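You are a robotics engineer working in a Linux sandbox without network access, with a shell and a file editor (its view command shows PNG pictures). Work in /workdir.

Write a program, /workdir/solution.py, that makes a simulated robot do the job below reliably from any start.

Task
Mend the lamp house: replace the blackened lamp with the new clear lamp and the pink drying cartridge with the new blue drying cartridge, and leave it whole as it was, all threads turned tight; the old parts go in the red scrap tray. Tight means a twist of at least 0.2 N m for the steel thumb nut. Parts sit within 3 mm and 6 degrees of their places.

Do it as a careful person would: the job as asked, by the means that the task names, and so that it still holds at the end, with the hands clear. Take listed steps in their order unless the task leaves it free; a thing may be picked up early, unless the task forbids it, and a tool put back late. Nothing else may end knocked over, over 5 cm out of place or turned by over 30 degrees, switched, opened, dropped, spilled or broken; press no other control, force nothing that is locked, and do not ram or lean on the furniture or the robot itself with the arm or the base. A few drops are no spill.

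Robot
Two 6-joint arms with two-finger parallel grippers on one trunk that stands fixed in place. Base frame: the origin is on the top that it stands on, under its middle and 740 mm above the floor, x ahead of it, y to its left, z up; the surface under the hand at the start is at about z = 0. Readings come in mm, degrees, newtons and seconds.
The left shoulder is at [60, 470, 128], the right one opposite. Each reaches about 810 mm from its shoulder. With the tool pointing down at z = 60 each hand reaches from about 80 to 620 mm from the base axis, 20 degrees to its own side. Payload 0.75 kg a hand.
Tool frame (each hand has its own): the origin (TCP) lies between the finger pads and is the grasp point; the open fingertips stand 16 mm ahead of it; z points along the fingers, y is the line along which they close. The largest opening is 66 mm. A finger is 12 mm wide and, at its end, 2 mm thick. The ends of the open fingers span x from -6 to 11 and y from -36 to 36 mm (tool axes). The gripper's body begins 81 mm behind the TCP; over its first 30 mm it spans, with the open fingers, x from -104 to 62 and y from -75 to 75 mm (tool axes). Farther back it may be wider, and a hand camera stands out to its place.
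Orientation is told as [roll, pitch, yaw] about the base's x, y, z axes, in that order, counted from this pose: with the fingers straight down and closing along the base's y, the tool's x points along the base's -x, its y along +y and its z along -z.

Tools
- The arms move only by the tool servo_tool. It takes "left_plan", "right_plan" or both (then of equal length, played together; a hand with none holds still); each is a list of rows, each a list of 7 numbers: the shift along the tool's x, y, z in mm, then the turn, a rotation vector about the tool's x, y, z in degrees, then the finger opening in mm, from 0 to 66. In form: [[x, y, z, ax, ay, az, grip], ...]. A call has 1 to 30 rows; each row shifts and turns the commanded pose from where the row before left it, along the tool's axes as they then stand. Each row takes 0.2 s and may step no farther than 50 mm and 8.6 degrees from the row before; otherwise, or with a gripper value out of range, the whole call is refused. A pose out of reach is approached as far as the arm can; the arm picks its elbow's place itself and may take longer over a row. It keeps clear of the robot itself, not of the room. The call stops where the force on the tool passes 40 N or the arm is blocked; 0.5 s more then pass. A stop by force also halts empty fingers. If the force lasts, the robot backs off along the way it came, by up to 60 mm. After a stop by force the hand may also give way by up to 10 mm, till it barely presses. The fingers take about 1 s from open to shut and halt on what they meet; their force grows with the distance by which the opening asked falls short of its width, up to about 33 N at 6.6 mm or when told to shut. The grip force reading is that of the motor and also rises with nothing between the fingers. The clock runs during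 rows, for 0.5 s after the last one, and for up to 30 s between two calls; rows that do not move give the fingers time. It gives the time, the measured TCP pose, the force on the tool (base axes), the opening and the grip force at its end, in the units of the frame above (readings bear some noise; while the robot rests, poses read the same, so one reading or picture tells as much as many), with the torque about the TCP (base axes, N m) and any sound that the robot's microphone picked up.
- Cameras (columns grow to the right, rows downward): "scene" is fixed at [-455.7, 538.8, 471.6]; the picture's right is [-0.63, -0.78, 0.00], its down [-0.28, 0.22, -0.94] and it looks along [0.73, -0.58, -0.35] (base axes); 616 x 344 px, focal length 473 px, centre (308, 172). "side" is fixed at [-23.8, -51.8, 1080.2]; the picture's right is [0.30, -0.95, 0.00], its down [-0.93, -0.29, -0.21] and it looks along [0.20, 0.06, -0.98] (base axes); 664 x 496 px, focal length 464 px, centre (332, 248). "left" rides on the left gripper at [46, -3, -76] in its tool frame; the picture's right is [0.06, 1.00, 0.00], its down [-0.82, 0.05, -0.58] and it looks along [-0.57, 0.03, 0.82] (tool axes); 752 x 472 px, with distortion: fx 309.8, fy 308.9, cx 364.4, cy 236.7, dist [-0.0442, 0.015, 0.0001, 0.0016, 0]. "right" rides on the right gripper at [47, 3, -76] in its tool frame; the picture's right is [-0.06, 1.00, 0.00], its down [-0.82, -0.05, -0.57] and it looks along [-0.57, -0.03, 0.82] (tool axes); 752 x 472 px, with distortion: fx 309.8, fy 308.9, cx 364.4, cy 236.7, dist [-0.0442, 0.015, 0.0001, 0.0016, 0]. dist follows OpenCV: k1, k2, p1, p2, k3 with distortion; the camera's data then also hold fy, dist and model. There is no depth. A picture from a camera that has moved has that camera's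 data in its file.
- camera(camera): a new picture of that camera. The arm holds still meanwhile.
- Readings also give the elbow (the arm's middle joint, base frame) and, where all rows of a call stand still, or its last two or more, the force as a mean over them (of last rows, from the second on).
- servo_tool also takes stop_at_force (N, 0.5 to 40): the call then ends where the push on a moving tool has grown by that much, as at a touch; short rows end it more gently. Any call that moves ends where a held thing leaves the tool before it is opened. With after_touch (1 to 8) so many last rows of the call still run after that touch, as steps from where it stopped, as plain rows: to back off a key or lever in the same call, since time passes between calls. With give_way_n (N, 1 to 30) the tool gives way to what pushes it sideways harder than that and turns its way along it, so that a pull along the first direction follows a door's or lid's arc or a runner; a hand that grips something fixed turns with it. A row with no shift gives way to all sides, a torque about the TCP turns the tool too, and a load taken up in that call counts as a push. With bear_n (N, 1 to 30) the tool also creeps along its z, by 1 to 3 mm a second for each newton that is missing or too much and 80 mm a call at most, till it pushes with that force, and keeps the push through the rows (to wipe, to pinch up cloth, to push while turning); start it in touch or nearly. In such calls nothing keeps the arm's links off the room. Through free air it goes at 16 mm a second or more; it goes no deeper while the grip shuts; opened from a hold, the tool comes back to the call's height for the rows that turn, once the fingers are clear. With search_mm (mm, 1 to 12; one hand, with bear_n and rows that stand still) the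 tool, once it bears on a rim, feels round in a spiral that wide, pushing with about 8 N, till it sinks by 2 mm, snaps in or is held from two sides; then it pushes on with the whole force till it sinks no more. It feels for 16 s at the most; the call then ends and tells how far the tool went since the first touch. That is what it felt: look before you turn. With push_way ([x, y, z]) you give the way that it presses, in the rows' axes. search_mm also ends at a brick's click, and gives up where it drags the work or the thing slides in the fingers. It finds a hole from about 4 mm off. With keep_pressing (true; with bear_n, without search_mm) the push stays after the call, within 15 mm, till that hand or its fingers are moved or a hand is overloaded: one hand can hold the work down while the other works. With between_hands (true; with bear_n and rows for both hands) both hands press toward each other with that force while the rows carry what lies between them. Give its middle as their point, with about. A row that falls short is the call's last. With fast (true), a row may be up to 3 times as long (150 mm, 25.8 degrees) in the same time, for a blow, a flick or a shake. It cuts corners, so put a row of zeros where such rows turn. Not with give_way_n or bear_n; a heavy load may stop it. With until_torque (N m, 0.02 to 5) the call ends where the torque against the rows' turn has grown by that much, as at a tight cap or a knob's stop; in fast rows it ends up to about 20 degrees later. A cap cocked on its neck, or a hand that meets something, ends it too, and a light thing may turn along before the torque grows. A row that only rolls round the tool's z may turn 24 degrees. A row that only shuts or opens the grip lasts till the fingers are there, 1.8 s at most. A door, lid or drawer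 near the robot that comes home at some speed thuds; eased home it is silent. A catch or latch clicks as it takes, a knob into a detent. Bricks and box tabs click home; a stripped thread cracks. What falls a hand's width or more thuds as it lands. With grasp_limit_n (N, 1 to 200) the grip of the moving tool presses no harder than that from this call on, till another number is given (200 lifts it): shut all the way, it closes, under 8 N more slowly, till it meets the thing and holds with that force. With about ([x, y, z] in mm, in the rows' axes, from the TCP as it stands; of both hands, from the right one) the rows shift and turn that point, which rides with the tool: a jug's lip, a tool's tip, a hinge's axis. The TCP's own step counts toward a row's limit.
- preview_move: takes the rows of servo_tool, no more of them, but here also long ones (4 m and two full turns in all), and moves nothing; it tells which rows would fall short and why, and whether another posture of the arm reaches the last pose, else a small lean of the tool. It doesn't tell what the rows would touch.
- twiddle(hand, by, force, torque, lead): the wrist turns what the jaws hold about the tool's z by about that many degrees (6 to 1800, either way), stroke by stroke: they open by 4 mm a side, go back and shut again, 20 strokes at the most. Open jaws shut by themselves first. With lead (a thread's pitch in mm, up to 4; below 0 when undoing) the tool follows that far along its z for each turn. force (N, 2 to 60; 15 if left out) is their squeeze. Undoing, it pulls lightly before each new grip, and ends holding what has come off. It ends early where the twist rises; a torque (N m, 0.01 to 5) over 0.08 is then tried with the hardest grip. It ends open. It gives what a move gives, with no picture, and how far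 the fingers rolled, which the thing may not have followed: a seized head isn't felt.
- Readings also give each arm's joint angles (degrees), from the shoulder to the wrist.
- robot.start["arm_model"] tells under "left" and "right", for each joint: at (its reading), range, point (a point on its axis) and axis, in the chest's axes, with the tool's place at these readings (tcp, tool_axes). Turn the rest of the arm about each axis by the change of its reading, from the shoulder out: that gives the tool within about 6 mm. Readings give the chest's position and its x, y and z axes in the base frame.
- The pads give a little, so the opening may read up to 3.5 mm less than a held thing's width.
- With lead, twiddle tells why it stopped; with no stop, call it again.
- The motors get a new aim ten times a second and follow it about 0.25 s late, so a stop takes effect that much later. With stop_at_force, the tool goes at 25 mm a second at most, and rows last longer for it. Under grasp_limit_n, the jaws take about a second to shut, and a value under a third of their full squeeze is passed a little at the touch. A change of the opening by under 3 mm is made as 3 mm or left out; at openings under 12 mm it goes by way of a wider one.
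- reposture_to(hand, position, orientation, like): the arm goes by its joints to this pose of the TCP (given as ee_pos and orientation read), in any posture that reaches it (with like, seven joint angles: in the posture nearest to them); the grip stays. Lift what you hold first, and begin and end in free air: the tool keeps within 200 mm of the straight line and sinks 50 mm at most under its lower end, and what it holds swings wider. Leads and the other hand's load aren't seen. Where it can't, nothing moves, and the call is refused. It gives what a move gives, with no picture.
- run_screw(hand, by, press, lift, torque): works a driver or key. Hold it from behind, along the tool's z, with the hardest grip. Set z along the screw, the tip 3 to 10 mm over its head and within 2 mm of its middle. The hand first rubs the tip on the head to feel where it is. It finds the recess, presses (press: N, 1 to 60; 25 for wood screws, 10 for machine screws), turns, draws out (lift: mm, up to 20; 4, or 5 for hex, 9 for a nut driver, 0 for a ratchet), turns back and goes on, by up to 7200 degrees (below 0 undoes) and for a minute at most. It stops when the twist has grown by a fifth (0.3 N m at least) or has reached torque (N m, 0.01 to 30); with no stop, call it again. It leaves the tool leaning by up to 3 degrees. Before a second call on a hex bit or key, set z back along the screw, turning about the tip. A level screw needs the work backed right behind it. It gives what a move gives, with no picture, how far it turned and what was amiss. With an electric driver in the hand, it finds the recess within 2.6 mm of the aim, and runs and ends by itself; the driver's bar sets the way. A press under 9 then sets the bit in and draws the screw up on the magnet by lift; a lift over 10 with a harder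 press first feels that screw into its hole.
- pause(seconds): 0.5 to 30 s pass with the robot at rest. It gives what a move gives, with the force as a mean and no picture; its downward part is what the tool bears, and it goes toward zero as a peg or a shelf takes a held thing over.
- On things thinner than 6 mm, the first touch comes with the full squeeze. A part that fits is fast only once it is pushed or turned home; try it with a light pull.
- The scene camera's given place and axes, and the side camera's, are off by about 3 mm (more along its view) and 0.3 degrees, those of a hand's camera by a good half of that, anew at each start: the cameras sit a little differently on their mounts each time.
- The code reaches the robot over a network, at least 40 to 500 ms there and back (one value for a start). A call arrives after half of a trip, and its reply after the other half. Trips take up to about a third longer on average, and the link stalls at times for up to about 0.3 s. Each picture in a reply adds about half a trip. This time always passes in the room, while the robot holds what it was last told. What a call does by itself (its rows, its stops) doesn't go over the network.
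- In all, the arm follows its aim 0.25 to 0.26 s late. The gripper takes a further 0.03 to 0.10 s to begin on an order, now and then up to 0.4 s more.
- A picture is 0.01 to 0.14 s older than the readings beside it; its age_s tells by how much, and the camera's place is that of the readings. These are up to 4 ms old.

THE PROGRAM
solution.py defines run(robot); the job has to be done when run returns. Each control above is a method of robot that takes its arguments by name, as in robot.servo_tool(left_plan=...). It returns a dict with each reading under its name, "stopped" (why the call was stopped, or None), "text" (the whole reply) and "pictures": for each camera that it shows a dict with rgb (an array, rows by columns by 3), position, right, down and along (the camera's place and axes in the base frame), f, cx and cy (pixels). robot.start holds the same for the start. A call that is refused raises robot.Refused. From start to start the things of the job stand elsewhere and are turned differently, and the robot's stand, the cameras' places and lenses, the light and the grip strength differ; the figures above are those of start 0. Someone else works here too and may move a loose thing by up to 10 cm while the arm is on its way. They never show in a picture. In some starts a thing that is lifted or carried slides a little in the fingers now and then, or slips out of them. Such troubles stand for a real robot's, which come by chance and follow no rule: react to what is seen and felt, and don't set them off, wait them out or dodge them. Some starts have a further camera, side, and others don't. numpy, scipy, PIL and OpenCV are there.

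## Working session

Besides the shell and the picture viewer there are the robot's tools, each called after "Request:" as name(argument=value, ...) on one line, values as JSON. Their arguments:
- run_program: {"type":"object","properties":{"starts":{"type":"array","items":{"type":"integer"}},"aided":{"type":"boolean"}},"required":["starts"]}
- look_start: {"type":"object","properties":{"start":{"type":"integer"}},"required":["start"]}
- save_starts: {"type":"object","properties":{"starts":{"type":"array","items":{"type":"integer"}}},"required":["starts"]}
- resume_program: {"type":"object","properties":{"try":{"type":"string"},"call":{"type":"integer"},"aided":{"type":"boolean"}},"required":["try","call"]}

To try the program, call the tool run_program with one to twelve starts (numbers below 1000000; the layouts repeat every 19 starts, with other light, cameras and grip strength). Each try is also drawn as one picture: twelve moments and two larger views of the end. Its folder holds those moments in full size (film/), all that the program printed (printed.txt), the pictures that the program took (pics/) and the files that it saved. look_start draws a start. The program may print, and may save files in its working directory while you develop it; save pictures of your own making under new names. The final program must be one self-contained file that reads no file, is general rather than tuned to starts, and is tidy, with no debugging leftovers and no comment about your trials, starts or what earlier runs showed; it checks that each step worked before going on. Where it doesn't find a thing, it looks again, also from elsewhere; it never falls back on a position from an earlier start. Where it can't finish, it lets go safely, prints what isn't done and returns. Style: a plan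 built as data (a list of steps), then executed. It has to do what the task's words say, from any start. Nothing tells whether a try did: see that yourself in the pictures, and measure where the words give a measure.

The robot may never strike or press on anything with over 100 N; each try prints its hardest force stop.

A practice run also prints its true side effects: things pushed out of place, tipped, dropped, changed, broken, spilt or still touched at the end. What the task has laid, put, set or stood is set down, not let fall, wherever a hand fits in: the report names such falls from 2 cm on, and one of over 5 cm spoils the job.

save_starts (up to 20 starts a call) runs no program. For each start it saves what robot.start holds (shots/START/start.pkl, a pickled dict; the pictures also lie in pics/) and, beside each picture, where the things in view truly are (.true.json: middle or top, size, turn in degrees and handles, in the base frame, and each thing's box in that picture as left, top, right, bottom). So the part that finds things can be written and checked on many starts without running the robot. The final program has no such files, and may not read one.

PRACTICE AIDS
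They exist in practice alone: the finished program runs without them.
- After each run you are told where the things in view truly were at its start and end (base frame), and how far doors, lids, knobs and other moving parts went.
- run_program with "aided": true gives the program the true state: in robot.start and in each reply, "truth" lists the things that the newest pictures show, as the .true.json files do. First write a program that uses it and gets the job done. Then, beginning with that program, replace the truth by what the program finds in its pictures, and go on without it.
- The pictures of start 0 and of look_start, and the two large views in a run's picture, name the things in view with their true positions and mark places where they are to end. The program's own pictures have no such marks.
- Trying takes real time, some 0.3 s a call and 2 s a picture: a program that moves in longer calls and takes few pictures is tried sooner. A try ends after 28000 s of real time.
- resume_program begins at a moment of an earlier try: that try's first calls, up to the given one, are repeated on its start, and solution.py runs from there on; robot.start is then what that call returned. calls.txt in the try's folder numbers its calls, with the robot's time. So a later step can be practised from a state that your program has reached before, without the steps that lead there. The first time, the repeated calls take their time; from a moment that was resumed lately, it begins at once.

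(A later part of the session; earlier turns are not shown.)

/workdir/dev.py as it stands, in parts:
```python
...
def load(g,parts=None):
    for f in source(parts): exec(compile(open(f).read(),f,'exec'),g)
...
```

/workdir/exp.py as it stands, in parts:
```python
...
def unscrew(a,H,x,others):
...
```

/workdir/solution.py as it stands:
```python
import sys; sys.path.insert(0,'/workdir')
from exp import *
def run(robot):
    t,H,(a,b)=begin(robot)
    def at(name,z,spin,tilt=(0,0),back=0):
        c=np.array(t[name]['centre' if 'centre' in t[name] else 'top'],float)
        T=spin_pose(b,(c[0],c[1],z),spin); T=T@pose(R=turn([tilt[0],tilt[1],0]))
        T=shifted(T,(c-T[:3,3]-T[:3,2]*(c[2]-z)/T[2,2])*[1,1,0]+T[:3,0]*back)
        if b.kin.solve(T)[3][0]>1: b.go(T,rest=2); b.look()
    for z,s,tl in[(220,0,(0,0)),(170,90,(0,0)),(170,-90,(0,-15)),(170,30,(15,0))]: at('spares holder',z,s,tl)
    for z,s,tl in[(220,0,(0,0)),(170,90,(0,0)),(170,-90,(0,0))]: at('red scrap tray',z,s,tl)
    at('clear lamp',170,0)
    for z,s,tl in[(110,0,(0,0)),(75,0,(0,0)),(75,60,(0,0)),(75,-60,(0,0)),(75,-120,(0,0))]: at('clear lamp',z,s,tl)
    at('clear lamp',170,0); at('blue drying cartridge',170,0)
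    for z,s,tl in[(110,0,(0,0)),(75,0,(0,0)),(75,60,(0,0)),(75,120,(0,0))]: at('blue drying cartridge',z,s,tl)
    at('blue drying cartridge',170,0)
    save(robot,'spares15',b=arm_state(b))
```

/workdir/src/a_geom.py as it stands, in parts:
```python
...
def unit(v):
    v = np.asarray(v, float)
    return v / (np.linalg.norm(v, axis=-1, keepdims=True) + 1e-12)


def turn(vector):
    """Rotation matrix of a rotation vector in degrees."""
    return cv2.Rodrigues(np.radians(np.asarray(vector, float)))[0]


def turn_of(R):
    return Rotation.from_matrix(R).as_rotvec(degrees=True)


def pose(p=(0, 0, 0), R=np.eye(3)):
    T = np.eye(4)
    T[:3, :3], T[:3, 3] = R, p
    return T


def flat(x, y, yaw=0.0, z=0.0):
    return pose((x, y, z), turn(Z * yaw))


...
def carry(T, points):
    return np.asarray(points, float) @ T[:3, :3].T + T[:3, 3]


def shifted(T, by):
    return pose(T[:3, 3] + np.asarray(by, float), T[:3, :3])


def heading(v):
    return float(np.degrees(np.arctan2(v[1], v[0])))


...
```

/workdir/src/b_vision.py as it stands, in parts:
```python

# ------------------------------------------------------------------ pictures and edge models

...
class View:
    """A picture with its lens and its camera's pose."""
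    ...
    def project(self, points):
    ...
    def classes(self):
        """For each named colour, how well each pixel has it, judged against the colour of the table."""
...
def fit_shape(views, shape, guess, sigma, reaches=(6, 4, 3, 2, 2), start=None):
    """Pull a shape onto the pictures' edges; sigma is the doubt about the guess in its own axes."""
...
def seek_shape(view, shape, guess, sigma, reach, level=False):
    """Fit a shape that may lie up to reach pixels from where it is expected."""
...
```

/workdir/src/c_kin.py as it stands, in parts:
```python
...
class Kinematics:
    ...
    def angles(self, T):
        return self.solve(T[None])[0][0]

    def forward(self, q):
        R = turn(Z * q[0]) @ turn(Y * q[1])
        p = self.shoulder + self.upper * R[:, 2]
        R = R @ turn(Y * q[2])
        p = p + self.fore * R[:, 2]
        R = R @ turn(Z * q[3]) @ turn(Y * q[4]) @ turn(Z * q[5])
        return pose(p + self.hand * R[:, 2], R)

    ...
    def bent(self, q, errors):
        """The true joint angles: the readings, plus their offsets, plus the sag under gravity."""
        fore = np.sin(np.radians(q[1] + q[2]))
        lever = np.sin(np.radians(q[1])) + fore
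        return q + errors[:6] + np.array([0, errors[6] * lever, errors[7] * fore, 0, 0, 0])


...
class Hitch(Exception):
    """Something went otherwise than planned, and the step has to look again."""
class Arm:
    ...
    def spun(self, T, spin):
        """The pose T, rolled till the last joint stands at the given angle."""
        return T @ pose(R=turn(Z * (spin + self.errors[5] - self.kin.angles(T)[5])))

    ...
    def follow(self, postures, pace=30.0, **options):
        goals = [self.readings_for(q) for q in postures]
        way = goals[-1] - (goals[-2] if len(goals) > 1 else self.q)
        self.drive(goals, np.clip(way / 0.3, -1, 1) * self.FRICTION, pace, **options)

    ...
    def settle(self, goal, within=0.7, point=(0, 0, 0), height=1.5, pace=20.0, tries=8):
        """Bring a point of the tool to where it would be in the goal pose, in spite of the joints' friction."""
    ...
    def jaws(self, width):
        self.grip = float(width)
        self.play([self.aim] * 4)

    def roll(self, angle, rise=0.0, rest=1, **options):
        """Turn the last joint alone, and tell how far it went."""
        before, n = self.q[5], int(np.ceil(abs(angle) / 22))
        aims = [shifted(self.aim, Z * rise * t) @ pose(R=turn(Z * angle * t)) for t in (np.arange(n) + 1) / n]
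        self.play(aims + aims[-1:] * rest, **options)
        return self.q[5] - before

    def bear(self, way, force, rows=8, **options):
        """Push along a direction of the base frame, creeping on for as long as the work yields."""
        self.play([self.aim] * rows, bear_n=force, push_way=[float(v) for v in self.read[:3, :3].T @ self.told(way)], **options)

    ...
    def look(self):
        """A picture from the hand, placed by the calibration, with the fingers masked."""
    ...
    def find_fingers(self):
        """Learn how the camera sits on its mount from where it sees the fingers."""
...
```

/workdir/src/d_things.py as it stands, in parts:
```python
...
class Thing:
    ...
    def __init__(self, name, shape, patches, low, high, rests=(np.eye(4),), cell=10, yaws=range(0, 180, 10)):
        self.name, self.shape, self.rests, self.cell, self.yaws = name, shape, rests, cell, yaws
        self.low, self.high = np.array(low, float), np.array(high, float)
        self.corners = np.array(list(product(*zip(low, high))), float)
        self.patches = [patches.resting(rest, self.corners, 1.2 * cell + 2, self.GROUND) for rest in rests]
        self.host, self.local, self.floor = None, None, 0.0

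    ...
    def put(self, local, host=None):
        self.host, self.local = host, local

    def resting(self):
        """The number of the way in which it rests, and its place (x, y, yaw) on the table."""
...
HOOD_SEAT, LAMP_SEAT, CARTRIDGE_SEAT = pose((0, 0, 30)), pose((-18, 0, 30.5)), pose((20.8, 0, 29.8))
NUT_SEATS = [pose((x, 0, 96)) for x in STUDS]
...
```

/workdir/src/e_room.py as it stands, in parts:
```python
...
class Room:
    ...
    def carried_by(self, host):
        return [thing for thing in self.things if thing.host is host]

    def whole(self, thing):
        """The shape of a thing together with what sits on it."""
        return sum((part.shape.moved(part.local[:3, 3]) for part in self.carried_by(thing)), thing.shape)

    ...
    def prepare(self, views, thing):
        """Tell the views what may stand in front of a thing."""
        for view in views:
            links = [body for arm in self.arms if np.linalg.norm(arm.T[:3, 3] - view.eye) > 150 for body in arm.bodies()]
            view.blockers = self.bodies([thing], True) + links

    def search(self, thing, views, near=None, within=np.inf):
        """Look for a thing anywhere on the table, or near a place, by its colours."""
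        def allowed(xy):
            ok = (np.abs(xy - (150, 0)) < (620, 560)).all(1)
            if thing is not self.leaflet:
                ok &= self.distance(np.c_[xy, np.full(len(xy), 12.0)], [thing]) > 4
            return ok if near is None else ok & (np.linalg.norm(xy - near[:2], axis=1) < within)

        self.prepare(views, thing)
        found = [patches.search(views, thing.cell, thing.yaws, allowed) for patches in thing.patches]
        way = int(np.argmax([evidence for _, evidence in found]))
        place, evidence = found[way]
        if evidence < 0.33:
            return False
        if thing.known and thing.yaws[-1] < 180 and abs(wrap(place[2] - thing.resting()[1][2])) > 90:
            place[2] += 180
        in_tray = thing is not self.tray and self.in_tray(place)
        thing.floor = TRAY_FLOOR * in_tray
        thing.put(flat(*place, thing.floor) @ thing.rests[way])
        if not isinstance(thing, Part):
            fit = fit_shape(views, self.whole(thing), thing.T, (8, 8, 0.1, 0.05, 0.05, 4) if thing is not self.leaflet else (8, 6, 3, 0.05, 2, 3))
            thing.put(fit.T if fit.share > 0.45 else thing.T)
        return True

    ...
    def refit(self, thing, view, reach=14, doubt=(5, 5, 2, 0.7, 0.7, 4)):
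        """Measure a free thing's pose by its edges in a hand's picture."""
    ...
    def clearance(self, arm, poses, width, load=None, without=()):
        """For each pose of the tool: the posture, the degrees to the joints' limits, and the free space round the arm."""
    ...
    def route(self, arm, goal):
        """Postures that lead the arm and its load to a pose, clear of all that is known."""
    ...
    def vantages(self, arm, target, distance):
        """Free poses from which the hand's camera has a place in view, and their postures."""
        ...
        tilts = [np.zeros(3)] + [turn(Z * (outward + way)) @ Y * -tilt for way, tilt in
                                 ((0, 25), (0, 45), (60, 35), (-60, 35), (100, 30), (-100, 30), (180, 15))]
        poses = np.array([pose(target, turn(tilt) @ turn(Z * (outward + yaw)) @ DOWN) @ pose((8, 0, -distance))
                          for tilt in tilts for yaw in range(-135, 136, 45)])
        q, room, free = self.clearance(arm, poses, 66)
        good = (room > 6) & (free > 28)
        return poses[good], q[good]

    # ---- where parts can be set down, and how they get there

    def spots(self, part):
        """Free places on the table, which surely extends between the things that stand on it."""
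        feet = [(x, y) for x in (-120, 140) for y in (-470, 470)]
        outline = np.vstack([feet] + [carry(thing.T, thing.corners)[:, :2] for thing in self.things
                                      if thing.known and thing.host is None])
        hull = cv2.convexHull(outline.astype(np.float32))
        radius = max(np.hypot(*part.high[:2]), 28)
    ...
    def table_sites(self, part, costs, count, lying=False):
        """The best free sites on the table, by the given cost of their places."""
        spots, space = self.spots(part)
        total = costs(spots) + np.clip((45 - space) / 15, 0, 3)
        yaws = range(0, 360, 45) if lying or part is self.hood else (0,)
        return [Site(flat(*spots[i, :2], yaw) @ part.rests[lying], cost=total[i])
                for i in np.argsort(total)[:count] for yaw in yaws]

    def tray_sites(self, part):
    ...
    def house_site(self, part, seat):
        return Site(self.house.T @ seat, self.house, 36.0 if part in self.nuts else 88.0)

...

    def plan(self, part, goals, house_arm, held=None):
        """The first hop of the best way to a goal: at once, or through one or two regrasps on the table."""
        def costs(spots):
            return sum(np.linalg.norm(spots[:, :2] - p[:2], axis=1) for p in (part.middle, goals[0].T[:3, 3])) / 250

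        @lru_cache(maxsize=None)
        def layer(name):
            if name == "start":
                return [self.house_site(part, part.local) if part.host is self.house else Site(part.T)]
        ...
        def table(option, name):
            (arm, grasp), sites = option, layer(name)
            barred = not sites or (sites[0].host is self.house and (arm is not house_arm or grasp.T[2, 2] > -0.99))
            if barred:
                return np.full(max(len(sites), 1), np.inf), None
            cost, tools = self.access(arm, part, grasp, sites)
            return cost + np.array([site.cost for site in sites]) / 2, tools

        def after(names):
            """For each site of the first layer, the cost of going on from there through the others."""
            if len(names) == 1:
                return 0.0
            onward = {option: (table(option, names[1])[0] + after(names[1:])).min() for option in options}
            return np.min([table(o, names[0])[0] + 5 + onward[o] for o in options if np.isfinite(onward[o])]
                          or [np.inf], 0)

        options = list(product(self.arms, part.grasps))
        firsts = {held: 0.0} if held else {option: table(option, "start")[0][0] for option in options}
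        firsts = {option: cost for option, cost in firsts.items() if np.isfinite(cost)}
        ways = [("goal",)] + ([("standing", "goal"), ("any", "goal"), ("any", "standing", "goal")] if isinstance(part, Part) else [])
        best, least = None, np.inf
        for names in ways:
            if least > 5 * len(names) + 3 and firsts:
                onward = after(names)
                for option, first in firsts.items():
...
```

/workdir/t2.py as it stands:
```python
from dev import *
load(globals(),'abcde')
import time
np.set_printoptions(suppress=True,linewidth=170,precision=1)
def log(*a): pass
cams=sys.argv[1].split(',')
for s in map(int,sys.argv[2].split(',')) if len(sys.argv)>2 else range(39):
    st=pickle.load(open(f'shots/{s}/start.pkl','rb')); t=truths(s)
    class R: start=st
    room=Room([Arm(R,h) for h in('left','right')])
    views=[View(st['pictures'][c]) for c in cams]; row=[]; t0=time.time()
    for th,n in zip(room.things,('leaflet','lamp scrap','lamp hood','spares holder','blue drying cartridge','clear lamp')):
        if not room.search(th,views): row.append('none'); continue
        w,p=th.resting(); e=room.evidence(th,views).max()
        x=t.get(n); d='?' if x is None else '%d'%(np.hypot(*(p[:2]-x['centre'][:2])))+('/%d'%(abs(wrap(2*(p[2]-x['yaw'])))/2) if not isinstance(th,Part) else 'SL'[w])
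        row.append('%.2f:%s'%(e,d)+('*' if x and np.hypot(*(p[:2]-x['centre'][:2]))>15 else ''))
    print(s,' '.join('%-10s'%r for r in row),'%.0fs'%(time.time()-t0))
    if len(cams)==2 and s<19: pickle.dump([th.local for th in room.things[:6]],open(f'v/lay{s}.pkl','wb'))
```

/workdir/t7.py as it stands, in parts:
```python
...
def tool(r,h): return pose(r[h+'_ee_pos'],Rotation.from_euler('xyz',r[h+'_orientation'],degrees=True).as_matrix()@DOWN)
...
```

```bash
cd /workdir && python3 - <<'E'
p='src/e_room.py'; s=open(p).read()
s=s.replace('''        way = int(np.argmax([evidence for _, evidence in found]))
        place, evidence = found[way]
        if evidence < 0.33:
            return False
''','''        way = int(np.argmax([evidence + 0.15 * i for i, (_, evidence) in enumerate(found)]))
        place, evidence = found[way]
        log("search", thing.name, way, place, evidence)
        if evidence < 0.42:
            return False
''')
s=s.replace('''            fit = fit_shape(views, self.whole(thing), thing.T, (8, 8, 0.1, 0.05, 0.05, 4) if thing is not self.leaflet else (8, 6, 3, 0.05, 2, 3))
''','''            sigma = (8, 6, 3, 0.05, 2, 3) if thing is self.leaflet else (8, 8, 0.1, 0.05, 0.05, 4)
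            fit = fit_shape(views, self.whole(thing), thing.T, sigma)
''')
s=s.replace('''            return ok if near is None''','''            for wrong in thing.not_at:
                ok &= np.linalg.norm(xy - wrong, axis=1) > 15
            return ok if near is None''')
open(p,'w').write(s)
p='src/d_things.py'; s=open(p).read()
s=s.replace("self.host, self.local, self.floor = None, None, 0.0","self.host, self.local, self.floor, self.not_at = None, None, 0.0, []")
open(p,'w').write(s)
E
cat > src/f_job.py <<'E'


# ------------------------------------------------------------------ finding the things and calibrating the arms

class Eyes:
    """Keeps the room's model true to the pictures."""

    ERRORS = np.array([1.5, 1.5, 1.5, 3, 3, 3, 0.4, 0.4])

    def __init__(self, robot, room):
        self.robot, self.room = robot, room
        self.cameras = [name for name in robot.start["pictures"] if name not in ("left", "right")]
        self.sightings, self.priors = [], {}

    def fixed_views(self):
        return [View(self.robot.camera(camera=name)["pictures"][name]) for name in self.cameras]

    def travel(self, arm, goal):
        """Send the other arm home and take this one to a pose."""
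        for mover, T in [(other, other.home) for other in self.room.arms if other is not arm] + [(arm, goal)]:
            if gap(mover.T, T)[0] > (1 if mover is arm else 50) or (mover is arm and gap(mover.T, T)[1] > 1):
                mover.follow(self.room.route(mover, T), 32)

    def wake(self):
        """Raise the hands over all that stands on the table, and let the cameras find their fingers."""
        for arm in self.room.arms:
            arm.grip = 66.0
            arm.go(shifted(arm.T, Z * max(arm.home[2, 3] - arm.T[2, 3], 1)), 30)
            inward = -np.sign(arm.home[1, 3])
            for yaw in (0, 40, 80):
                arm.go(pose(arm.home[:3, 3], turn(Z * yaw * inward) @ DOWN), 30)
                if arm.find_fingers():
                    break

    def sight(self, arm, view, landmark, reach):
        """Note where a hand's picture shows a landmark, whatever the arm's readings say."""
        self.room.prepare([view], landmark)
        view.blockers = [] if reach > 30 else view.blockers
        fit = seek_shape(view, self.room.whole(landmark), landmark.T, (15, 15, 15, 4, 4, 4), reach)
        log("sight", arm.side, landmark.name, fit, landmark.T)
        if fit.share < 0.55 or fit.count < 50:
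            return False
        weight = np.linalg.cholesky(np.linalg.inv(2 * fit.doubt + np.diag(np.square([0.5] * 3 + [0.15] * 3)))).T
        self.sightings.append((arm, arm.q, landmark, inv(arm.T) @ fit.T, weight))
        self.priors.setdefault(landmark, (flat(*landmark.resting()[1]), np.array([40, 40, 6])))
        return True

    def calibrate(self):
        """Fit the errors of the joints and the places of the landmarks to all sightings."""
        arms, marks = self.room.arms, list(self.priors)

        def unpack(x):
            return (dict(zip(arms, x[:16].reshape(2, 8) * self.ERRORS)),
                    {mark: self.priors[mark][0] @ flat(*(self.priors[mark][1] * own))
                     for mark, own in zip(marks, x[16:].reshape(-1, 3))})

        def misses(x):
            errors, places = unpack(x)
            rows = [x]
            for arm, q, mark, seen, weight in self.sightings:
                off = inv(arm.kin.forward(arm.kin.bent(q, errors[arm])) @ seen) @ places[mark]
                miss = weight @ np.r_[off[:3, 3], turn_of(off[:3, :3])]
                rows.append(miss / (1 + miss @ miss / 40) ** 0.25)
            return np.concatenate(rows)

        errors, places = unpack(least_squares(misses, np.zeros(16 + 3 * len(marks)), max_nfev=30).x)
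        for arm in arms:
            arm.errors = errors[arm]
        for mark in marks:
            mark.put(places[mark])
        log("errors", errors[arms[0]], errors[arms[1]])

    def overview(self):
        """Pictures from high above with both hands, placed by what they show of the tray and the house."""
        room, shots = self.room, []
        for arm in room.arms:
            side = np.sign(arm.home[1, 3])
            for x, y, yaw, tilt in ((250, 260, -110, 0), (300, 150, -170, -10), (330, 170, -60, 10), (180, 280, -140, 5)):
                outward = heading(np.array([x, y * side, 0]) - arm.kin.shoulder)
                T = pose((x, y * side, 335), turn(turn(Z * outward) @ Y * -tilt) @ turn(Z * yaw * side) @ DOWN)
                self.travel(arm, T)
                view = arm.look()
                shots.append((arm, arm.q, view))
                for mark in (room.tray, room.house):
                    before = mark.local
                    settled = any(a is arm for a, *_ in self.sightings)
                    if not (settled and mark.known and self.sight(arm, view, mark, 25)):
                        if not (room.search(mark, [view], *([mark.middle, 120] if mark.known else [])) and self.sight(arm, view, mark, 12)):
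                            mark.put(before)
                    if self.sightings:
                        self.calibrate()
                        view.T = arm.T @ arm.mount
        for arm, q, view in shots:
            view.T = arm.kin.forward(arm.kin.bent(q, arm.errors)) @ arm.mount
        return [view for _, _, view in shots]

    def survey(self):
        """Find the six things that stand on the table."""
        room, views = self.room, self.fixed_views()
        if any(view.T[2, 2] < -0.6 for view in views):
            for thing in room.things[:6]:
                if room.search(thing, views) and thing in (room.tray, room.house, room.holder):
                    self.priors[thing] = (flat(*thing.resting()[1]), np.array([4, 4, 1]))
        if not all(thing.known for thing in room.things[:4]):
            views += self.overview()
            for thing in room.things[:6]:
                if thing not in self.priors:
                    room.search(thing, views)
        for thing in (room.house, room.tray):
            if not thing.known:
                raise Hitch(f"the {thing.name} is not to be seen")

    def tune(self, arm):
        """Look at the nearest landmarks from the postures that tell most about the arm's errors."""
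        room = self.room
        marks = sorted((m for m in (room.house, room.holder, room.tray) if m.known),
                       key=lambda m: np.linalg.norm(m.middle - arm.kin.shoulder) - 150 * (m is room.house) + 60 * (m is room.tray))
        choices = []
        for mark in marks[:2]:
            for T, q in zip(*room.vantages(arm, mark.T[:3, 3] + Z * 0.6 * mark.high[2], 135)):
                back = inv(mark.T)
                offs = [back @ arm.kin.forward(arm.kin.bent(q, 0.1 * e)) @ inv(T) @ mark.T for e in np.diag(self.ERRORS)]
                slopes = np.array([np.r_[off[:3, 3], 2 * turn_of(off[:3, :3])] for off in offs]) * 10
                choices.append((mark, T, q, slopes @ slopes.T))
        known, seen = np.eye(8), 0
        for _ in range(9):
            if seen == 5 or not choices:
                break
            gains = [np.linalg.slogdet(known + gain)[1] - np.abs(q - arm.posture).max() / 250
                     + 6 * (seen == 0) * (mark is marks[0]) + 30 * (seen == 0) * -T[2, 2] for mark, T, q, gain in choices]
            mark, T, _, gain = choices.pop(int(np.argmax(gains)))
            self.travel(arm, T)
            view = arm.look()
            if self.sight(arm, view, mark, (60, 35, 22)[min(seen, 2)]):
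                self.calibrate()
                known, seen = known + gain, seen + 1
        if seen < 3:
            raise Hitch(f"the {arm.side} hand does not see its landmarks")

    def refresh(self):
        """Check with the fixed cameras that the loose things are still where they were."""
        room, views = self.room, self.fixed_views()
        for thing in room.things:
            if thing.host is None and thing.known and not thing.floor:
                evidence = room.evidence(thing, views)
                if evidence.max() < 0.2 and evidence.min() < -0.15:
                    log("moved", thing.name, evidence)
                    room.search(thing, views, thing.middle, 140)

    def hunt(self, thing, near=None):
        """Find a thing that is not where it was: with the fixed cameras, then with the hands from many places."""
        room, views = self.room, self.fixed_views()
        near = np.array([200.0, 0, 0]) if near is None else near * (1, 1, 0)
        if any(view.T[2, 2] < -0.6 for view in views) and room.search(thing, views, near, 200):
            return
        targets = [np.array([x, y, 0.0]) for x, y in product((-120, 110, 300, 480), (-260, -90, 90, 260))]
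        for target in [near] + sorted(targets, key=lambda p: np.linalg.norm(p - near)):
            for arm in sorted(room.arms, key=lambda a: np.linalg.norm(a.kin.shoulder - target)):
                poses, postures = room.vantages(arm, target, 210)
                if len(poses) and not room.carried_by(arm):
                    arm.grip = 66.0
                    self.travel(arm, poses[np.argmin(np.abs(postures - arm.posture).max(1) + 500 * poses[:, 2, 2])])
                    if room.search(thing, [arm.look()], target, 260):
                        return
                    break
        if not room.search(thing, views):
            raise Hitch(f"the {thing.name} is not to be seen")

    def check(self, arm, thing, reach=14, view=None):
        """Measure a thing's pose with the hand's camera. If it has gone, find it and start over."""
        view = view or arm.look()
        before = thing.T
        if not self.room.refit(thing, view, reach):
            if not (self.room.search(thing, [view], thing.middle, 140) and self.room.refit(thing, view)):
                thing.put(before)
                if isinstance(thing, Part):
                    thing.not_at = thing.not_at[-1:] + [thing.middle[:2]]
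                    thing.near, thing.local = thing.middle, None
                raise Hitch(f"the {thing.name} is not where it was")
        far, angle = gap(before, thing.T)
        if far > 22 or angle > 22:
            raise Hitch(f"the {thing.name} has moved")
        return view

    def in_hand(self, arm, part):
        """Measure how a part sits between the fingers."""
        view = arm.look()
        if arm.width < part.width - 6:
            raise Hitch(f"the {part.name} has slipped out")
        fit = seek_shape(view, part.shape, part.T, (2, 0.4, 2, 0.7, 3, 0.3), 12)
        log("in hand", part.name, fit, part.T)
        if fit.share > 0.5:
            part.put(inv(arm.T) @ fit.T, arm)
        return view
E
cat > src/g_job.py <<'E'


# ------------------------------------------------------------------ the job

class Mender:
    TRIES = 6

    def __init__(self, robot):
        self.arms = [Arm(robot, side) for side in ("left", "right")]
        self.room = Room(self.arms)
        self.eyes = Eyes(robot, self.room)
        self.hand = None

    def steps(self):
        room, eyes = self.room, self.eyes
        nuts = list(zip(room.nuts, NUT_SEATS))
        return [("raise the hands", eyes.wake),
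                ("find the things", eyes.survey),
                *[(f"calibrate the {arm.side} arm", eyes.tune, arm) for arm in self.arms],
                ("bring the lamp house within reach", self.fetch_house),
                *[("take off a thumb nut", self.set_aside, nut) for nut, _ in nuts],
                ("take off the hood", self.set_aside, room.hood),
                ("tell the lamp from the cartridge", self.inspect),
                ("put the blackened lamp in the tray", self.scrap, room.old_lamp),
                ("fit the clear lamp", self.fit, room.new_lamp, LAMP_SEAT),
                ("put the pink cartridge in the tray", self.scrap, room.old_cartridge),
                ("fit the blue cartridge", self.fit, room.new_cartridge, CARTRIDGE_SEAT),
                ("put on the hood", self.fit, room.hood, HOOD_SEAT),
                *[("put on and tighten a thumb nut", self.fit, nut, seat) for nut, seat in nuts],
                ("put the lamp house back", self.return_house),
                ("take the hands clear", self.clear)]

    # ---- steps

    def fetch_house(self):
        self.hand = min(self.arms, key=lambda arm: np.linalg.norm(arm.kin.shoulder - self.room.house.middle))

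    def return_house(self):
        pass

    def set_aside(self, part):
        room = self.room
        spares = [thing.middle for thing in (room.new_lamp, room.new_cartridge, room.holder) if thing.known]
        side = np.sign(self.hand.home[1, 3])

        def costs(spots):
            crowding = sum(np.clip(1 - np.linalg.norm(spots - p, axis=1) / 260, 0, 1) for p in spares)
            return (np.linalg.norm(spots - room.house.middle, axis=1) / 60 + 6 * crowding
                    + np.clip((160 - side * spots[:, 1]) / 60, 0, 5))

        self.bring(part, lambda: room.table_sites(part, costs, 40), [self.hand])

    def inspect(self):
        """The closed house looks the same from both ends; the open one tells which end is which."""
        room, arm, house = self.room, self.hand, self.room.house
        poses, postures = room.vantages(arm, house.T[:3, 3] + Z * 45, 125)
        self.eyes.travel(arm, poses[np.argmin(np.abs(postures - arm.posture).max(1) + 1000 * poses[:, 2, 2])])
        view = arm.look()
        room.prepare([view], house)
        half = flat(0, 0, 180)
        fits = [seek_shape(view, room.whole(house), T, (5, 5, 2, 0.7, 0.7, 3), 14, True) for T in (house.T, house.T @ half)]
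        pink = [view.classes["pink"][tuple(np.round(view.project(carry(fit.T @ CARTRIDGE_SEAT, Z * 48))).astype(int)[::-1])]
                for fit in fits]
        scores = [fit.share + 0.2 * p for fit, p in zip(fits, pink)]
        log("inspect", *fits, pink)
        if max(scores) < 0.5 or abs(scores[0] - scores[1]) < 0.08:
            raise Hitch("the inside of the lamp house is not clear to see")
        house.put(fits[int(np.argmax(scores))].T)
        if scores[1] > scores[0]:
            room.hood.put(room.hood.T @ half)

    def scrap(self, part):
        self.bring(part, lambda: self.room.tray_sites(part), self.arms)

    def fit(self, part, seat):
        self.bring(part, lambda: [self.room.house_site(part, seat)], self.arms)

    def clear(self):
        self.eyes.travel(self.arms[0], self.arms[0].home)

    # ---- carrying

    def bring(self, part, goals, arms):
        """Carry a part to one of the goals, with regrasps on the table where they are needed."""
        for _ in range(4):
            held = (part.host, part.grasp) if isinstance(part.host, Arm) else None
            if not part.known:
                self.eyes.hunt(part, part.near)
            self.eyes.refresh()
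            sites = goals()
            hop = self.room.plan(part, sites, arms, self.hand, held) if sites else None
            if hop is None:
                raise Hitch(f"there is no way to carry the {part.name} there")
            if not held:
                self.pick(hop.arm, part, hop.grasp, hop.start)
            self.place(hop.arm, part, hop.site, hop.end @ inv(hop.grasp.T))
            if hop.last:
                return
        raise Hitch(f"the {part.name} does not get there")

    def pick(self, arm, part, grasp, tool):
        room, eyes = self.room, self.eyes
        seated = part.host is room.house
        watched = room.house if seated else part
        hold = inv(part.T) @ tool
        lift = room.house_site(part, part.local).lift if seated else 45.0
        arm.grip = grasp.opening
        if seated and part in room.nuts:
            hold = inv(part.T) @ arm.spun(tool @ pose((grasp.T[0, 3], 0, 0)), self.sweep(part)[1]) @ pose((-grasp.T[0, 3], 0, 0))
        eyes.travel(arm, part.T @ hold @ pose((0, 0, -room.BACK_OFF if part not in room.nuts else -36)))
        eyes.check(arm, watched, 26)
        arm.settle(part.T @ hold @ pose((0, 0, -24)), 1.5, height=4, tries=3)
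        eyes.check(arm, watched)
        if seated and part in room.nuts:
            self.unscrew(part)
        else:
            self.close_in(arm, watched, lambda: part.T @ hold)
            self.grip(arm, part)
        part.grasp, part.floor, part.not_at = grasp, 0.0, []
        part.put(centred(part, arm.T), arm)
        start = arm.T
        if seated:
            arm.go(shifted(start, Z * 28), 4, free=False)
        arm.go(shifted(start, Z * lift), 12)
        eyes.in_hand(arm, part)

    def close_in(self, arm, watched, goal, within=1.2, point=(0, 0, 0)):
        """Go to a pose that depends on a thing's place, and look again until the two agree."""
        for _ in range(3):
            arm.settle(goal(), 0.7 * within, point, 1.2, pace=8)
            self.room.refit(watched, arm.look(), 8, (2.5, 2.5, 1.5, 0.7, 0.7, 2))
            miss = carry(goal(), point) - carry(arm.T, point)
            log("miss", miss)
            if np.hypot(*miss[:2]) < within and abs(miss[2]) < 2:
                break

    def grip(self, arm, part):
        arm.jaws(0)
        log("grip", part.name, arm.width)
        if not part.width - 4.5 < arm.width < part.width + 4:
            self.let_go(arm, part.width + 14)
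            raise Hitch(f"the fingers missed the {part.name}")

    def let_go(self, arm, opening, back=Room.BACK_OFF):
        arm.jaws(opening)
        arm.go(arm.T @ pose((0, 0, -back)), 10)

    def place(self, arm, part, site, target):
        room, eyes = self.room, self.eyes
        support = site.host or (room.tray if site.floor else None)
        local = inv(support.T) @ target if support else target

        def above(height):
            return shifted(support.T @ local if support else local, Z * height) @ inv(part.local)

        if site.host and part in room.nuts:
            spin = self.sweep(part, site.T)[0]
            local = local @ flat(0, 0, arm.kin.angles(above(0))[5] - arm.errors[5] - spin)
        eyes.travel(arm, above(site.lift))
        view = eyes.in_hand(arm, part)
        if site.host:
            return self.mount(arm, part, inv(support.T) @ site.T, above, view)
        if support:
            eyes.check(arm, support, 20, view)
        arm.settle(above(4), 2.0, carry(part.local, (0, 0, 0)), 2.5, pace=10, tries=4)
        arm.bear(-Z, 3, 6)
        height = (arm.T[:3, 3] - above(0)[:3, 3])[2]
        log("set down", part.name, height, arm)
        if height > 7:
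            room.taken.append(part.middle[:2])
            arm.go(above(site.lift), 12)
            raise Hitch(f"something is in the way of the {part.name}")
        part.put(part.T)
        part.floor = site.floor
        self.let_go(arm, part.grasp.opening)
        if not site.floor:
            eyes.check(arm, part)

    # ---- putting parts on the lamp house

    def mount(self, arm, part, seat, above, view):
        room = self.room
        depth = {room.hood: 12.0, room.new_lamp: 11.0, room.new_cartridge: 13.7}.get(part, 9.0)
        point = carry(part.local, (0, 0, 66 if part is room.hood else 0))
        if part is not room.hood:
            self.eyes.check(arm, room.house, 20, view)
            arm.settle(above(depth + 22), 1.5, point, 4, tries=3)
            self.eyes.check(arm, room.house, 10, self.eyes.in_hand(arm, part))
        self.close_in(arm, room.house, lambda: above(depth + 3), 0.8, point)
        log("STOP")


def centred(part, tool):
    """The pose that a part takes in the hand as the fingers close on it."""
    T = inv(tool) @ part.T
    axis = unit(T[:3, 2] * (1, 0, 1))
    across = Y * (np.sign(T[1, 1]) if isinstance(part, Hood) else np.sign(part.grasp.T[1, 1]))
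    middle = carry(T, inv(part.grasp.T)[:3, :3] @ np.zeros(3) + Z * part.grasp.T[2, 3]) * (1, 0, 1)
    return pose(middle - axis * part.grasp.T[2, 3], np.stack([np.cross(across, axis), across, axis], 1))
E
```

```text
(no output)
```

```bash
cd /workdir && git init -q 2>/dev/null; printf 'runs\nshots\nv\npics\nstart0\n__pycache__\n*.pkl\n' > .gitignore; mv src/f_job.py src/f_eyes.py; python3 - <<'E'
p='src/g_job.py'; s=open(p).read()
a=s.index('    def pick(self'); 
s=s[:a]+'''    def pick(self, arm, part, grasp, tool):
        room, eyes = self.room, self.eyes
        seated = part.host is room.house
        screwed = seated and part in room.nuts
        watched = room.house if seated else part
        hold = inv(part.T) @ (self.over_nut(part.T, self.sweep(part.T)[1]) if screwed else tool)
        lift = room.house_site(part, part.local).lift if seated else 45.0
        arm.grip, part.grasp = grasp.opening, grasp
        eyes.travel(arm, part.T @ hold @ pose((0, 0, -room.BACK_OFF if part not in room.nuts else -40)))
        eyes.check(arm, watched, 26)
        arm.settle(part.T @ hold @ pose((0, 0, -24)), 1.5, height=4, tries=3)
        eyes.check(arm, watched)
        if screwed:
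            held = self.unscrew(part)
        else:
            self.close_in(arm, watched, lambda: part.T @ hold)
            held = self.grip(arm, part)
        part.put(held, arm)
        part.floor, part.not_at = 0.0, []
        start = arm.T
        if seated and not screwed:
            arm.go(shifted(start, Z * 28), 4, free=False)
            log("pulled", arm)
        arm.go(shifted(start, Z * lift), 12)
        eyes.in_hand(arm, part)

    def close_in(self, arm, watched, goal, within=1.2, point=(0, 0, 0)):
        """Go to a pose that depends on a thing's place, and look again until the two agree."""
        for _ in range(3):
            arm.settle(goal(), 0.7 * within, point, 1.2, pace=8)
            self.room.refit(watched, arm.look(), 8, (2.5, 2.5, 1.5, 0.7, 0.7, 2))
            miss = carry(goal(), point) - carry(arm.T, point)
            log("miss", miss)
            if np.hypot(*miss[:2]) < within and abs(miss[2]) < 2:
                break

    def grip(self, arm, part):
        """Shut the fingers on a part, and tell the pose that it takes between them."""
        T, height = inv(arm.T) @ part.T, part.grasp.T[2, 3] + 10 * part.grasp.T[2, 2]
        arm.jaws(0)
        log("grip", part.name, arm.width)
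        if not part.width - 4.5 < arm.width < part.width + 4:
            self.let_go(arm, part.width + 14)
            raise Hitch(f"the fingers missed the {part.name}")
        axis, across = unit(T[:3, 2] * (1, 0, 1)), Y * np.sign(part.grasp.T[1, 1])
        return pose(carry(T, Z * height) * (1, 0, 1) - axis * height, np.stack([np.cross(across, axis), across, axis], 1))

    def let_go(self, arm, opening, back=Room.BACK_OFF):
        arm.jaws(opening)
        arm.go(arm.T @ pose((0, 0, -back)), 10)

    def place(self, arm, part, site, target):
        room, eyes = self.room, self.eyes
        support = site.host or (room.tray if site.floor else None)
        if site.host and part in room.nuts:
            target = self.over_nut(site.T, self.sweep(site.T)[0]) @ inv(part.grasp.T)
        local = inv(support.T) @ target if support else target

        def above(height):
            return shifted(support.T @ local if support else local, Z * height) @ inv(part.local)

        eyes.travel(arm, above(site.lift))
        view = eyes.in_hand(arm, part)
        if site.host:
            return self.mount(arm, part, inv(support.T) @ site.T, above, view)
        if support:
            eyes.check(arm, support, 20, view)
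        arm.settle(above(4), 2.0, part.local[:3, 3], 2.5, pace=10, tries=4)
        arm.bear(-Z, 3, 6)
        height = arm.T[2, 3] - above(0)[2, 3]
        log("set down", part.name, height, arm)
        if height > 7:
            room.taken.append(part.middle[:2])
            arm.go(above(site.lift), 12)
            raise Hitch(f"something is in the way of the {part.name}")
        part.put(part.T)
        part.floor = site.floor
        self.let_go(arm, part.grasp.opening, room.BACK_OFF if part not in room.nuts else 45)
        if not site.floor:
            eyes.check(arm, part)

    # ---- putting parts on the lamp house

    def mount(self, arm, part, seat, above, view):
        room = self.room
        depth = {room.hood: 12.0, room.new_lamp: 11.0, room.new_cartridge: 13.7}.get(part, 9.0)
        point = carry(part.local, (0, 0, 66 if part is room.hood else 0))
        if part is not room.hood:
            self.eyes.check(arm, room.house, 20, view)
            arm.settle(above(depth + 22), 1.5, point, 4, tries=3)
            self.eyes.check(arm, room.house, 10, self.eyes.in_hand(arm, part))
        self.close_in(arm, room.house, lambda: above(depth + 3), 0.8, point)
        log("mark", "mount")
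        arm.bear(-Z, 20 if depth > 10 and part is not room.hood else 5, 8, search_mm=4)
        log("pressed", (inv(above(0)) @ arm.T)[:3, 3], arm)
        part.put(seat if part not in room.nuts else shifted(seat, Z * 6), room.house)
        if part in room.nuts:
            self.screw_on(part)
        self.let_go(arm, part.grasp.opening, room.BACK_OFF if part not in room.nuts else 40)
        self.eyes.check(arm, room.house)

    # ---- the thumb nuts

    def over_nut(self, T, spin):
        """The tool's pose for a nut at T, with the last joint at the given angle."""
        grasp = self.room.nuts[0].grasps[0].T
        return self.hand.spun(T @ pose(Z * grasp[2, 3], DOWN), spin) @ pose(-X * grasp[0, 3])

    def sweep(self, T):
        """The widest range of the last joint through which the hand can turn a nut at T."""
        spins = np.arange(-165, 166, 15)
        _, _, free = self.room.clearance(self.hand, [self.over_nut(T, spin) for spin in spins], 34, without=[self.room.house])
        runs = [(a, b) for a, b in product(range(len(spins)), repeat=2) if a + 4 <= b and (free[a:b + 1] > 0).all()]
        if not runs:
            raise Hitch("there is no room to turn a thumb nut")
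        return spins[list(max(runs, key=lambda run: run[1] - run[0]))]

    def unscrew(self, nut):
        """Undo a nut stroke by stroke; in the later strokes a light pull lifts it as soon as it is free."""
        arm, house = self.hand, self.room.house
        low, high = self.sweep(nut.T)
        for _ in range(int(10 * 360 / (high - low))):
            self.close_in(arm, house, lambda: self.over_nut(nut.T, high), 1.3)
            held, before = self.grip(arm, nut), arm.T[2, 3]
            if nut.local[2, 3] - NUT_SEATS[0][2, 3] < 3.5:
                turned = arm.roll(low - high, (high - low) / 360)
            else:
                turned = arm.roll(low - high, rest=7, bear_n=2, push_way=[0, 0, -1])
            log("stroke", turned, arm.T[2, 3] - before, arm)
            if arm.T[2, 3] - before > 3.5:
                return held
            nut.local = shifted(nut.local, Z * min(-turned / 360, 102 - nut.local[2, 3]))
            arm.jaws(nut.grasp.opening - 2)
            arm.roll(high - arm.q[5])
        self.let_go(arm, nut.grasp.opening, 40)
        raise Hitch("a thumb nut does not come off")

    def screw_on(self, nut):
        arm, house = self.hand, self.room.house
        low, high = self.sweep(nut.T)
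        for stroke in range(int(10 * 360 / (high - low))):
            before = arm.T[2, 3]
            turned = arm.roll(high - arm.q[5], bear_n=3, until_torque=0.3)
            log("stroke", turned, arm.T[2, 3] - before, arm)
            nut.local = shifted(nut.local, Z * max(-turned / 360, 96 - nut.local[2, 3]))
            if arm.stopped:
                return
            arm.jaws(nut.grasp.opening - 2)
            arm.roll(low - arm.q[5])
            self.close_in(arm, house, lambda: self.over_nut(nut.T, low), 1.3)
            self.grip(arm, nut)

    # ---- running the plan

    def recover(self):
        """After a hitch, take note of a part that has slipped out of a hand."""
        for arm in self.arms:
            for part in self.room.carried_by(arm):
                arm.jaws(0)
                if arm.width < part.width - 6:
                    part.near = part.middle
                    part.put(None)
                    arm.jaws(40)

    def attempt(self, name, action, *arguments):
        for _ in range(self.TRIES):
            try:
                action(*arguments)
                return True
            except Hitch as hitch:
                print(f"{name}: {hitch}")
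                self.recover()
        return False
'''
open(p,'w').write(s)
p='src/e_room.py'; s=open(p).read()
s=s.replace('def plan(self, part, goals, house_arm, held=None):','def plan(self, part, goals, arms, house_arm, held=None):').replace('options = list(product(self.arms, part.grasps))','options = list(product(arms, part.grasps))')
open(p,'w').write(s)
p='src/d_things.py'; s=open(p).read()
s=s.replace("self.host, self.local, self.floor, self.not_at = None, None, 0.0, []","self.host, self.local, self.floor, self.grasp = None, None, 0.0, None\n        self.near, self.not_at = None, []")
open(p,'w').write(s)
E
cat > devlog.py <<'E'

# ---- dev only
import pickle, os, time, re
np.set_printoptions(suppress=True, linewidth=200, precision=1)
LOG = dict(file=None, robot=None, job=None, step=0)
def fmt(x):
    if isinstance(x, Fit): return 'fit %.2f/%d' % (x.share, x.count)
    if isinstance(x, Hop): return '%s g%d->%s last=%s' % (x.arm.side, round(np.degrees(np.arccos(-x.grasp.T[2, 2]))), (x.site.T[:3, 3].round(), 'S' if x.site.T[2, 2] > .7 else 'L'), x.last)
    if isinstance(x, Arm):
        extra = [l for l in x.text.split('\n') if not l.startswith(('left_', 'right_', 'chest', 'time_s'))]
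        m = re.search(x.side + r'_ft_torque: (.*)', x.text)
        return 'p%s w%.1f F%s M%s %s' % (x.T[:3, 3], x.width, x.force, m and m.group(1), ' '.join(extra)[:300])
    if isinstance(x, (float, np.floating)): return '%.2f' % x
    return str(x)
def log(tag, *a):
    a = list(a)
    if len(a) > 1 and isinstance(a[-2], Fit) and isinstance(a[-1], np.ndarray):
        D = inv(a[-1]) @ a[-2].T; a[-1] = '%s %s @%s' % (D[:3, 3], turn_of(D[:3, :3]), a[-2].T[:3, 3])
    r = LOG['robot']
    line = '%s %s %s' % ('[%d|%s]' % (r.n, r.pic) if r else '', tag, ' '.join(fmt(x) for x in a))
    if LOG['file']: LOG['file'].write(line + '\n'); LOG['file'].flush()
    elif LOG.get('echo'): print(line)
    if tag == 'mark' and LOG['job']: snapshot(a[0])
def snapshot(name):
    pickle.dump((LOG['robot'].n, LOG['step'], LOG['job']), open('state_%d_%s.pkl' % (LOG['robot'].n, name), 'wb'))
class Spy:
    def __init__(s, robot, n=0, blind=False):
        s.r, s.n, s.pic, s.truth, s.Refused = robot, n, '', None, robot.Refused
        s.start = dict(robot.start)
        if blind: s.start['pictures'] = {k: v for k, v in robot.start['pictures'].items() if k != 'side'}
    def __reduce__(s): return (current, ())
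    def __getattr__(s, name):
        def call(**k):
            out = getattr(s.r, name)(**k); s.n += 1
            if name == 'camera':
                s.truth = out.get('truth'); fs = sorted(f for f in os.listdir('pics') if f.endswith('png')) if os.path.isdir('pics') else ['']
                s.pic = max(fs, key=lambda f: int(f.split('_')[0] or 0)).split('_')[0]
            else:
                m = re.search(r'heard.*', out.get('text', ''))
                if m or out.get('stopped'): log('!', m and m.group(0), out.get('stopped'))
            return out
        return call
def current(): return LOG['robot']
def dev_run(robot, state=None, stop=99, blind=False, skip=()):
    LOG['file'] = open('log.txt', 'w'); spy = LOG['robot'] = Spy(robot, 0, blind); first = 0
    if state: spy.n, first, job = pickle.load(open(state, 'rb'))
    else: job = Mender(spy)
    LOG['job'] = job; t0 = time.time()
    for k, (name, *step) in enumerate(job.steps()):
        if first <= k < stop and k not in skip:
            LOG['step'] = k; log('STEP', k, name, 'cpu %d wall %d' % (time.process_time(), time.time() - t0)); snapshot('step%d' % k)
            if not job.attempt(name, *step): print('FAILED', k, name); break
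    LOG['step'] = stop; snapshot('end'); print('calls', spy.n, 'wall', round(time.time() - t0), 'cpu', round(time.process_time()))
E
cat > build.py <<'E'
import glob,sys,re
src=''.join(open(f).read() for f in sorted(glob.glob('/workdir/src/*.py')))
open('/workdir/devsol.py','w').write(src+open('/workdir/devlog.py').read())
if len(sys.argv)>1 and sys.argv[1]=='final':
    open('/workdir/solution.py','w').write(''.join(l for l in src.splitlines(True) if not l.lstrip().startswith('log(')))
elif len(sys.argv)>1:
    open('/workdir/solution.py','w').write("import sys\nsys.path.insert(0,'/workdir')\nfrom devsol import dev_run\ndef run(robot):\n    dev_run(robot,%s)\n"%sys.argv[1])
E
cat > t3.py <<'E'
# offline planner test
from devsol import *
import sys
def sim(s,echo=False):
    st=pickle.load(open(f'shots/{s}/start.pkl','rb'))
    class R: start=st
    m=Mender(R); room=m.room; LOG['echo']=echo
    for th,T in zip(room.things,pickle.load(open(f'v/lay{s}.pkl','rb'))): th.put(T)
    if s==11: room.new_cartridge.put(flat(222,245,-103)@room.new_cartridge.rests[1])
    for th in (room.new_lamp,room.new_cartridge):
        if th.resting()[0]==0: th.put(flat(*th.resting()[1])@th.rests[1])
    for a in m.arms: a.read=a.home
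    out=[]; rows=[0]
    def travel(arm,T):
        for o in m.arms:
            if o is not arm and gap(o.T,o.home)[0]>50: rows[0]+=len(room.route(o,o.home)); o.read=o.home
        rows[0]+=len(room.route(arm,T)); arm.read=T
    def pick(arm,part,grasp,tool):
        arm.grip=arm.width=grasp.opening; part.grasp=grasp
        travel(arm,tool@pose((0,0,-65))); lift=room.house_site(part,part.local).lift if part.host else 45
        if part in room.nuts and part.host:
            sw=m.sweep(part.T)
            if sw[1]-sw[0]<330: out.append(str(sw))
        arm.read=shifted(tool,Z*lift); part.put(inv(grasp.T),arm); part.floor=0
        out.append('%s%d'%(arm.side[0],round(np.degrees(np.arccos(-grasp.T[2,2])))))
    def place(arm,part,site,target):
        T=target@inv(part.local); travel(arm,shifted(T,Z*site.lift)); arm.read=T@pose((0,0,-65))
        if site.host: part.put(inv(site.host.T)@site.T,site.host)
        else: part.put(target); part.floor=site.floor
        if not site.host: out[-1]+='%s(%d,%d)'%('S' if target[2,2]>.7 else 'L',*target[:2,3]) if not site.floor else ('T' if target[2,2]<.7 else 'Ts')
    m.pick,m.place,m.eyes.refresh=pick,place,lambda:0
    t0=time.time(); m.hand=min(m.arms,key=lambda a:np.linalg.norm(a.kin.shoulder-room.house.middle))
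    if s==11: room.house.put(shifted(room.house.T,(-50,-50,0)))
    for k,(name,f,*a) in enumerate(m.steps()):
        if f in(m.set_aside,m.scrap,m.fit):
            try: f(*a); out.append('|')
            except Hitch as h: out.append('FAIL %s: %s'%(name,h)); break
    print(s,' '.join(out),'rows',rows[0],'%ds'%(time.time()-t0),flush=True)
for s in sys.argv[1].split(','): sim(int(s),len(sys.argv)>2)
E
python3 build.py && python3 t3.py 15 e
```

```text
 plan thumb nut left g0->(array([ 60., 180.,   0.]), 'S') last=True 1.88
 plan thumb nut left g0->(array([150., 210.,   0.]), 'S') last=True 1.88
 plan hood left g0->(array([-30., 240.,   0.]), 'S') last=True 3.21
 plan blackened lamp left g0->(array([300., -30.,   0.]), 'S') last=False 8.85
 plan blackened lamp right g55->(array([  80., -247.,   18.]), 'L') last=True 1.87
 plan clear lamp right g90->(array([ 330., -208.,   14.]), 'L') last=False 16.11
 plan clear lamp right g55->(array([300., -30.,   0.]), 'S') last=False 7.57
 plan clear lamp left g0->(array([161.,  28.,  31.]), 'S') last=True 0.09
 plan pink cartridge left g0->(array([300., -30.,   0.]), 'S') last=False 10.96
 plan pink cartridge right g66->(array([  60., -303.,   14.]), 'L') last=True 3.84
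 plan blue cartridge right g90->(array([ -43., -167.,   10.]), 'L') last=False 17.13
 plan blue cartridge right g55->(array([-90.,  90.,   0.]), 'S') last=False 8.23
 plan blue cartridge left g0->(array([151.,  66.,  30.]), 'S') last=True 0.25
15 l0S(60,180) | l0S(150,210) | l0S(-30,240) | l0S(300,-30) r55T | r90L(330,-208) r55S(300,-30) l0 | l0S(300,-30) r66T | r90L(-43,-166) r55S(-89,90) FAIL fit the blue cartridge: no free way for the right arm rows 484 34s
```

```bash
cd /workdir && git add -A >/dev/null && git commit -qm "first full draft"
python3 build.py "stop=11"
```

```text
bash: git: command not found
```

Request:
run_program(starts=[3], aided=true)

```text
start 3: the program ran to its end; ended at 458 s after 256 calls; force stops 0; side effects: none; picture: runs/020_start3/film.png
truly, at the start (base frame, mm): lamp house base middle [175.0, 71.0, 52.0], turned -64.0 degrees; lamp hood middle [180.0, 73.0, 75.0], turned -64.0 degrees; blue drying cartridge middle [257.0, -110.0, 10.0], turned 161.0 degrees; clear lamp middle [175.0, -81.0, 14.0], turned 24.0 degrees; steel thumb nut middle [159.0, 117.0, 104.0], turned -64.0 degrees; steel thumb nut middle [201.0, 30.0, 104.0], turned -64.0 degrees; lamp scrap top [30.0, -240.0, 4.0], turned -90.0 degrees; leaflet middle [404.0, 73.0, 133.0], turned -89.0 degrees; spares holder middle [180.0, -240.0, 10.0], turned -90.0 degrees; red scrap tray middle [30.0, -240.0, 15.0], turned -90.0 degrees
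truly, at the end (base frame, mm): lamp house base middle [174.0, 73.0, 52.0], turned -65.0 degrees; lamp hood middle [1.0, 150.0, 45.0], turned -90.0 degrees; blue drying cartridge middle [257.0, -110.0, 10.0], turned 161.0 degrees; clear lamp middle [175.0, -81.0, 14.0], turned 24.0 degrees; steel thumb nut middle [179.0, 244.0, 9.0], turned -75.0 degrees; steel thumb nut middle [91.0, 213.0, 9.0], turned -127.0 degrees; blackened lamp middle [172.0, 90.0, 59.0], turned -65.0 degrees; pink drying cartridge middle [188.0, 56.0, 54.0], turned -65.0 degrees; lamp scrap top [30.0, -240.0, 4.0], turned -90.0 degrees; leaflet middle [404.0, 73.0, 133.0], turned -89.0 degrees; spares holder middle [180.0, -240.0, 10.0], turned -90.0 degrees
put the blackened lamp in the tray: the lamp house is not where it was
put the blackened lamp in the tray: the lamp house is not where it was
put the blackened lamp in the tray: the lamp house is not where it was
put the blackened lamp in the tray: the lamp house is not where it was
put the blackened lamp in the tray: the lamp house is not where it was
put the blackened lamp in the tray: the lamp house is not where it was
FAILED 9 put the blackened lamp in the tray
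calls 256 wall 469 cpu 57
```

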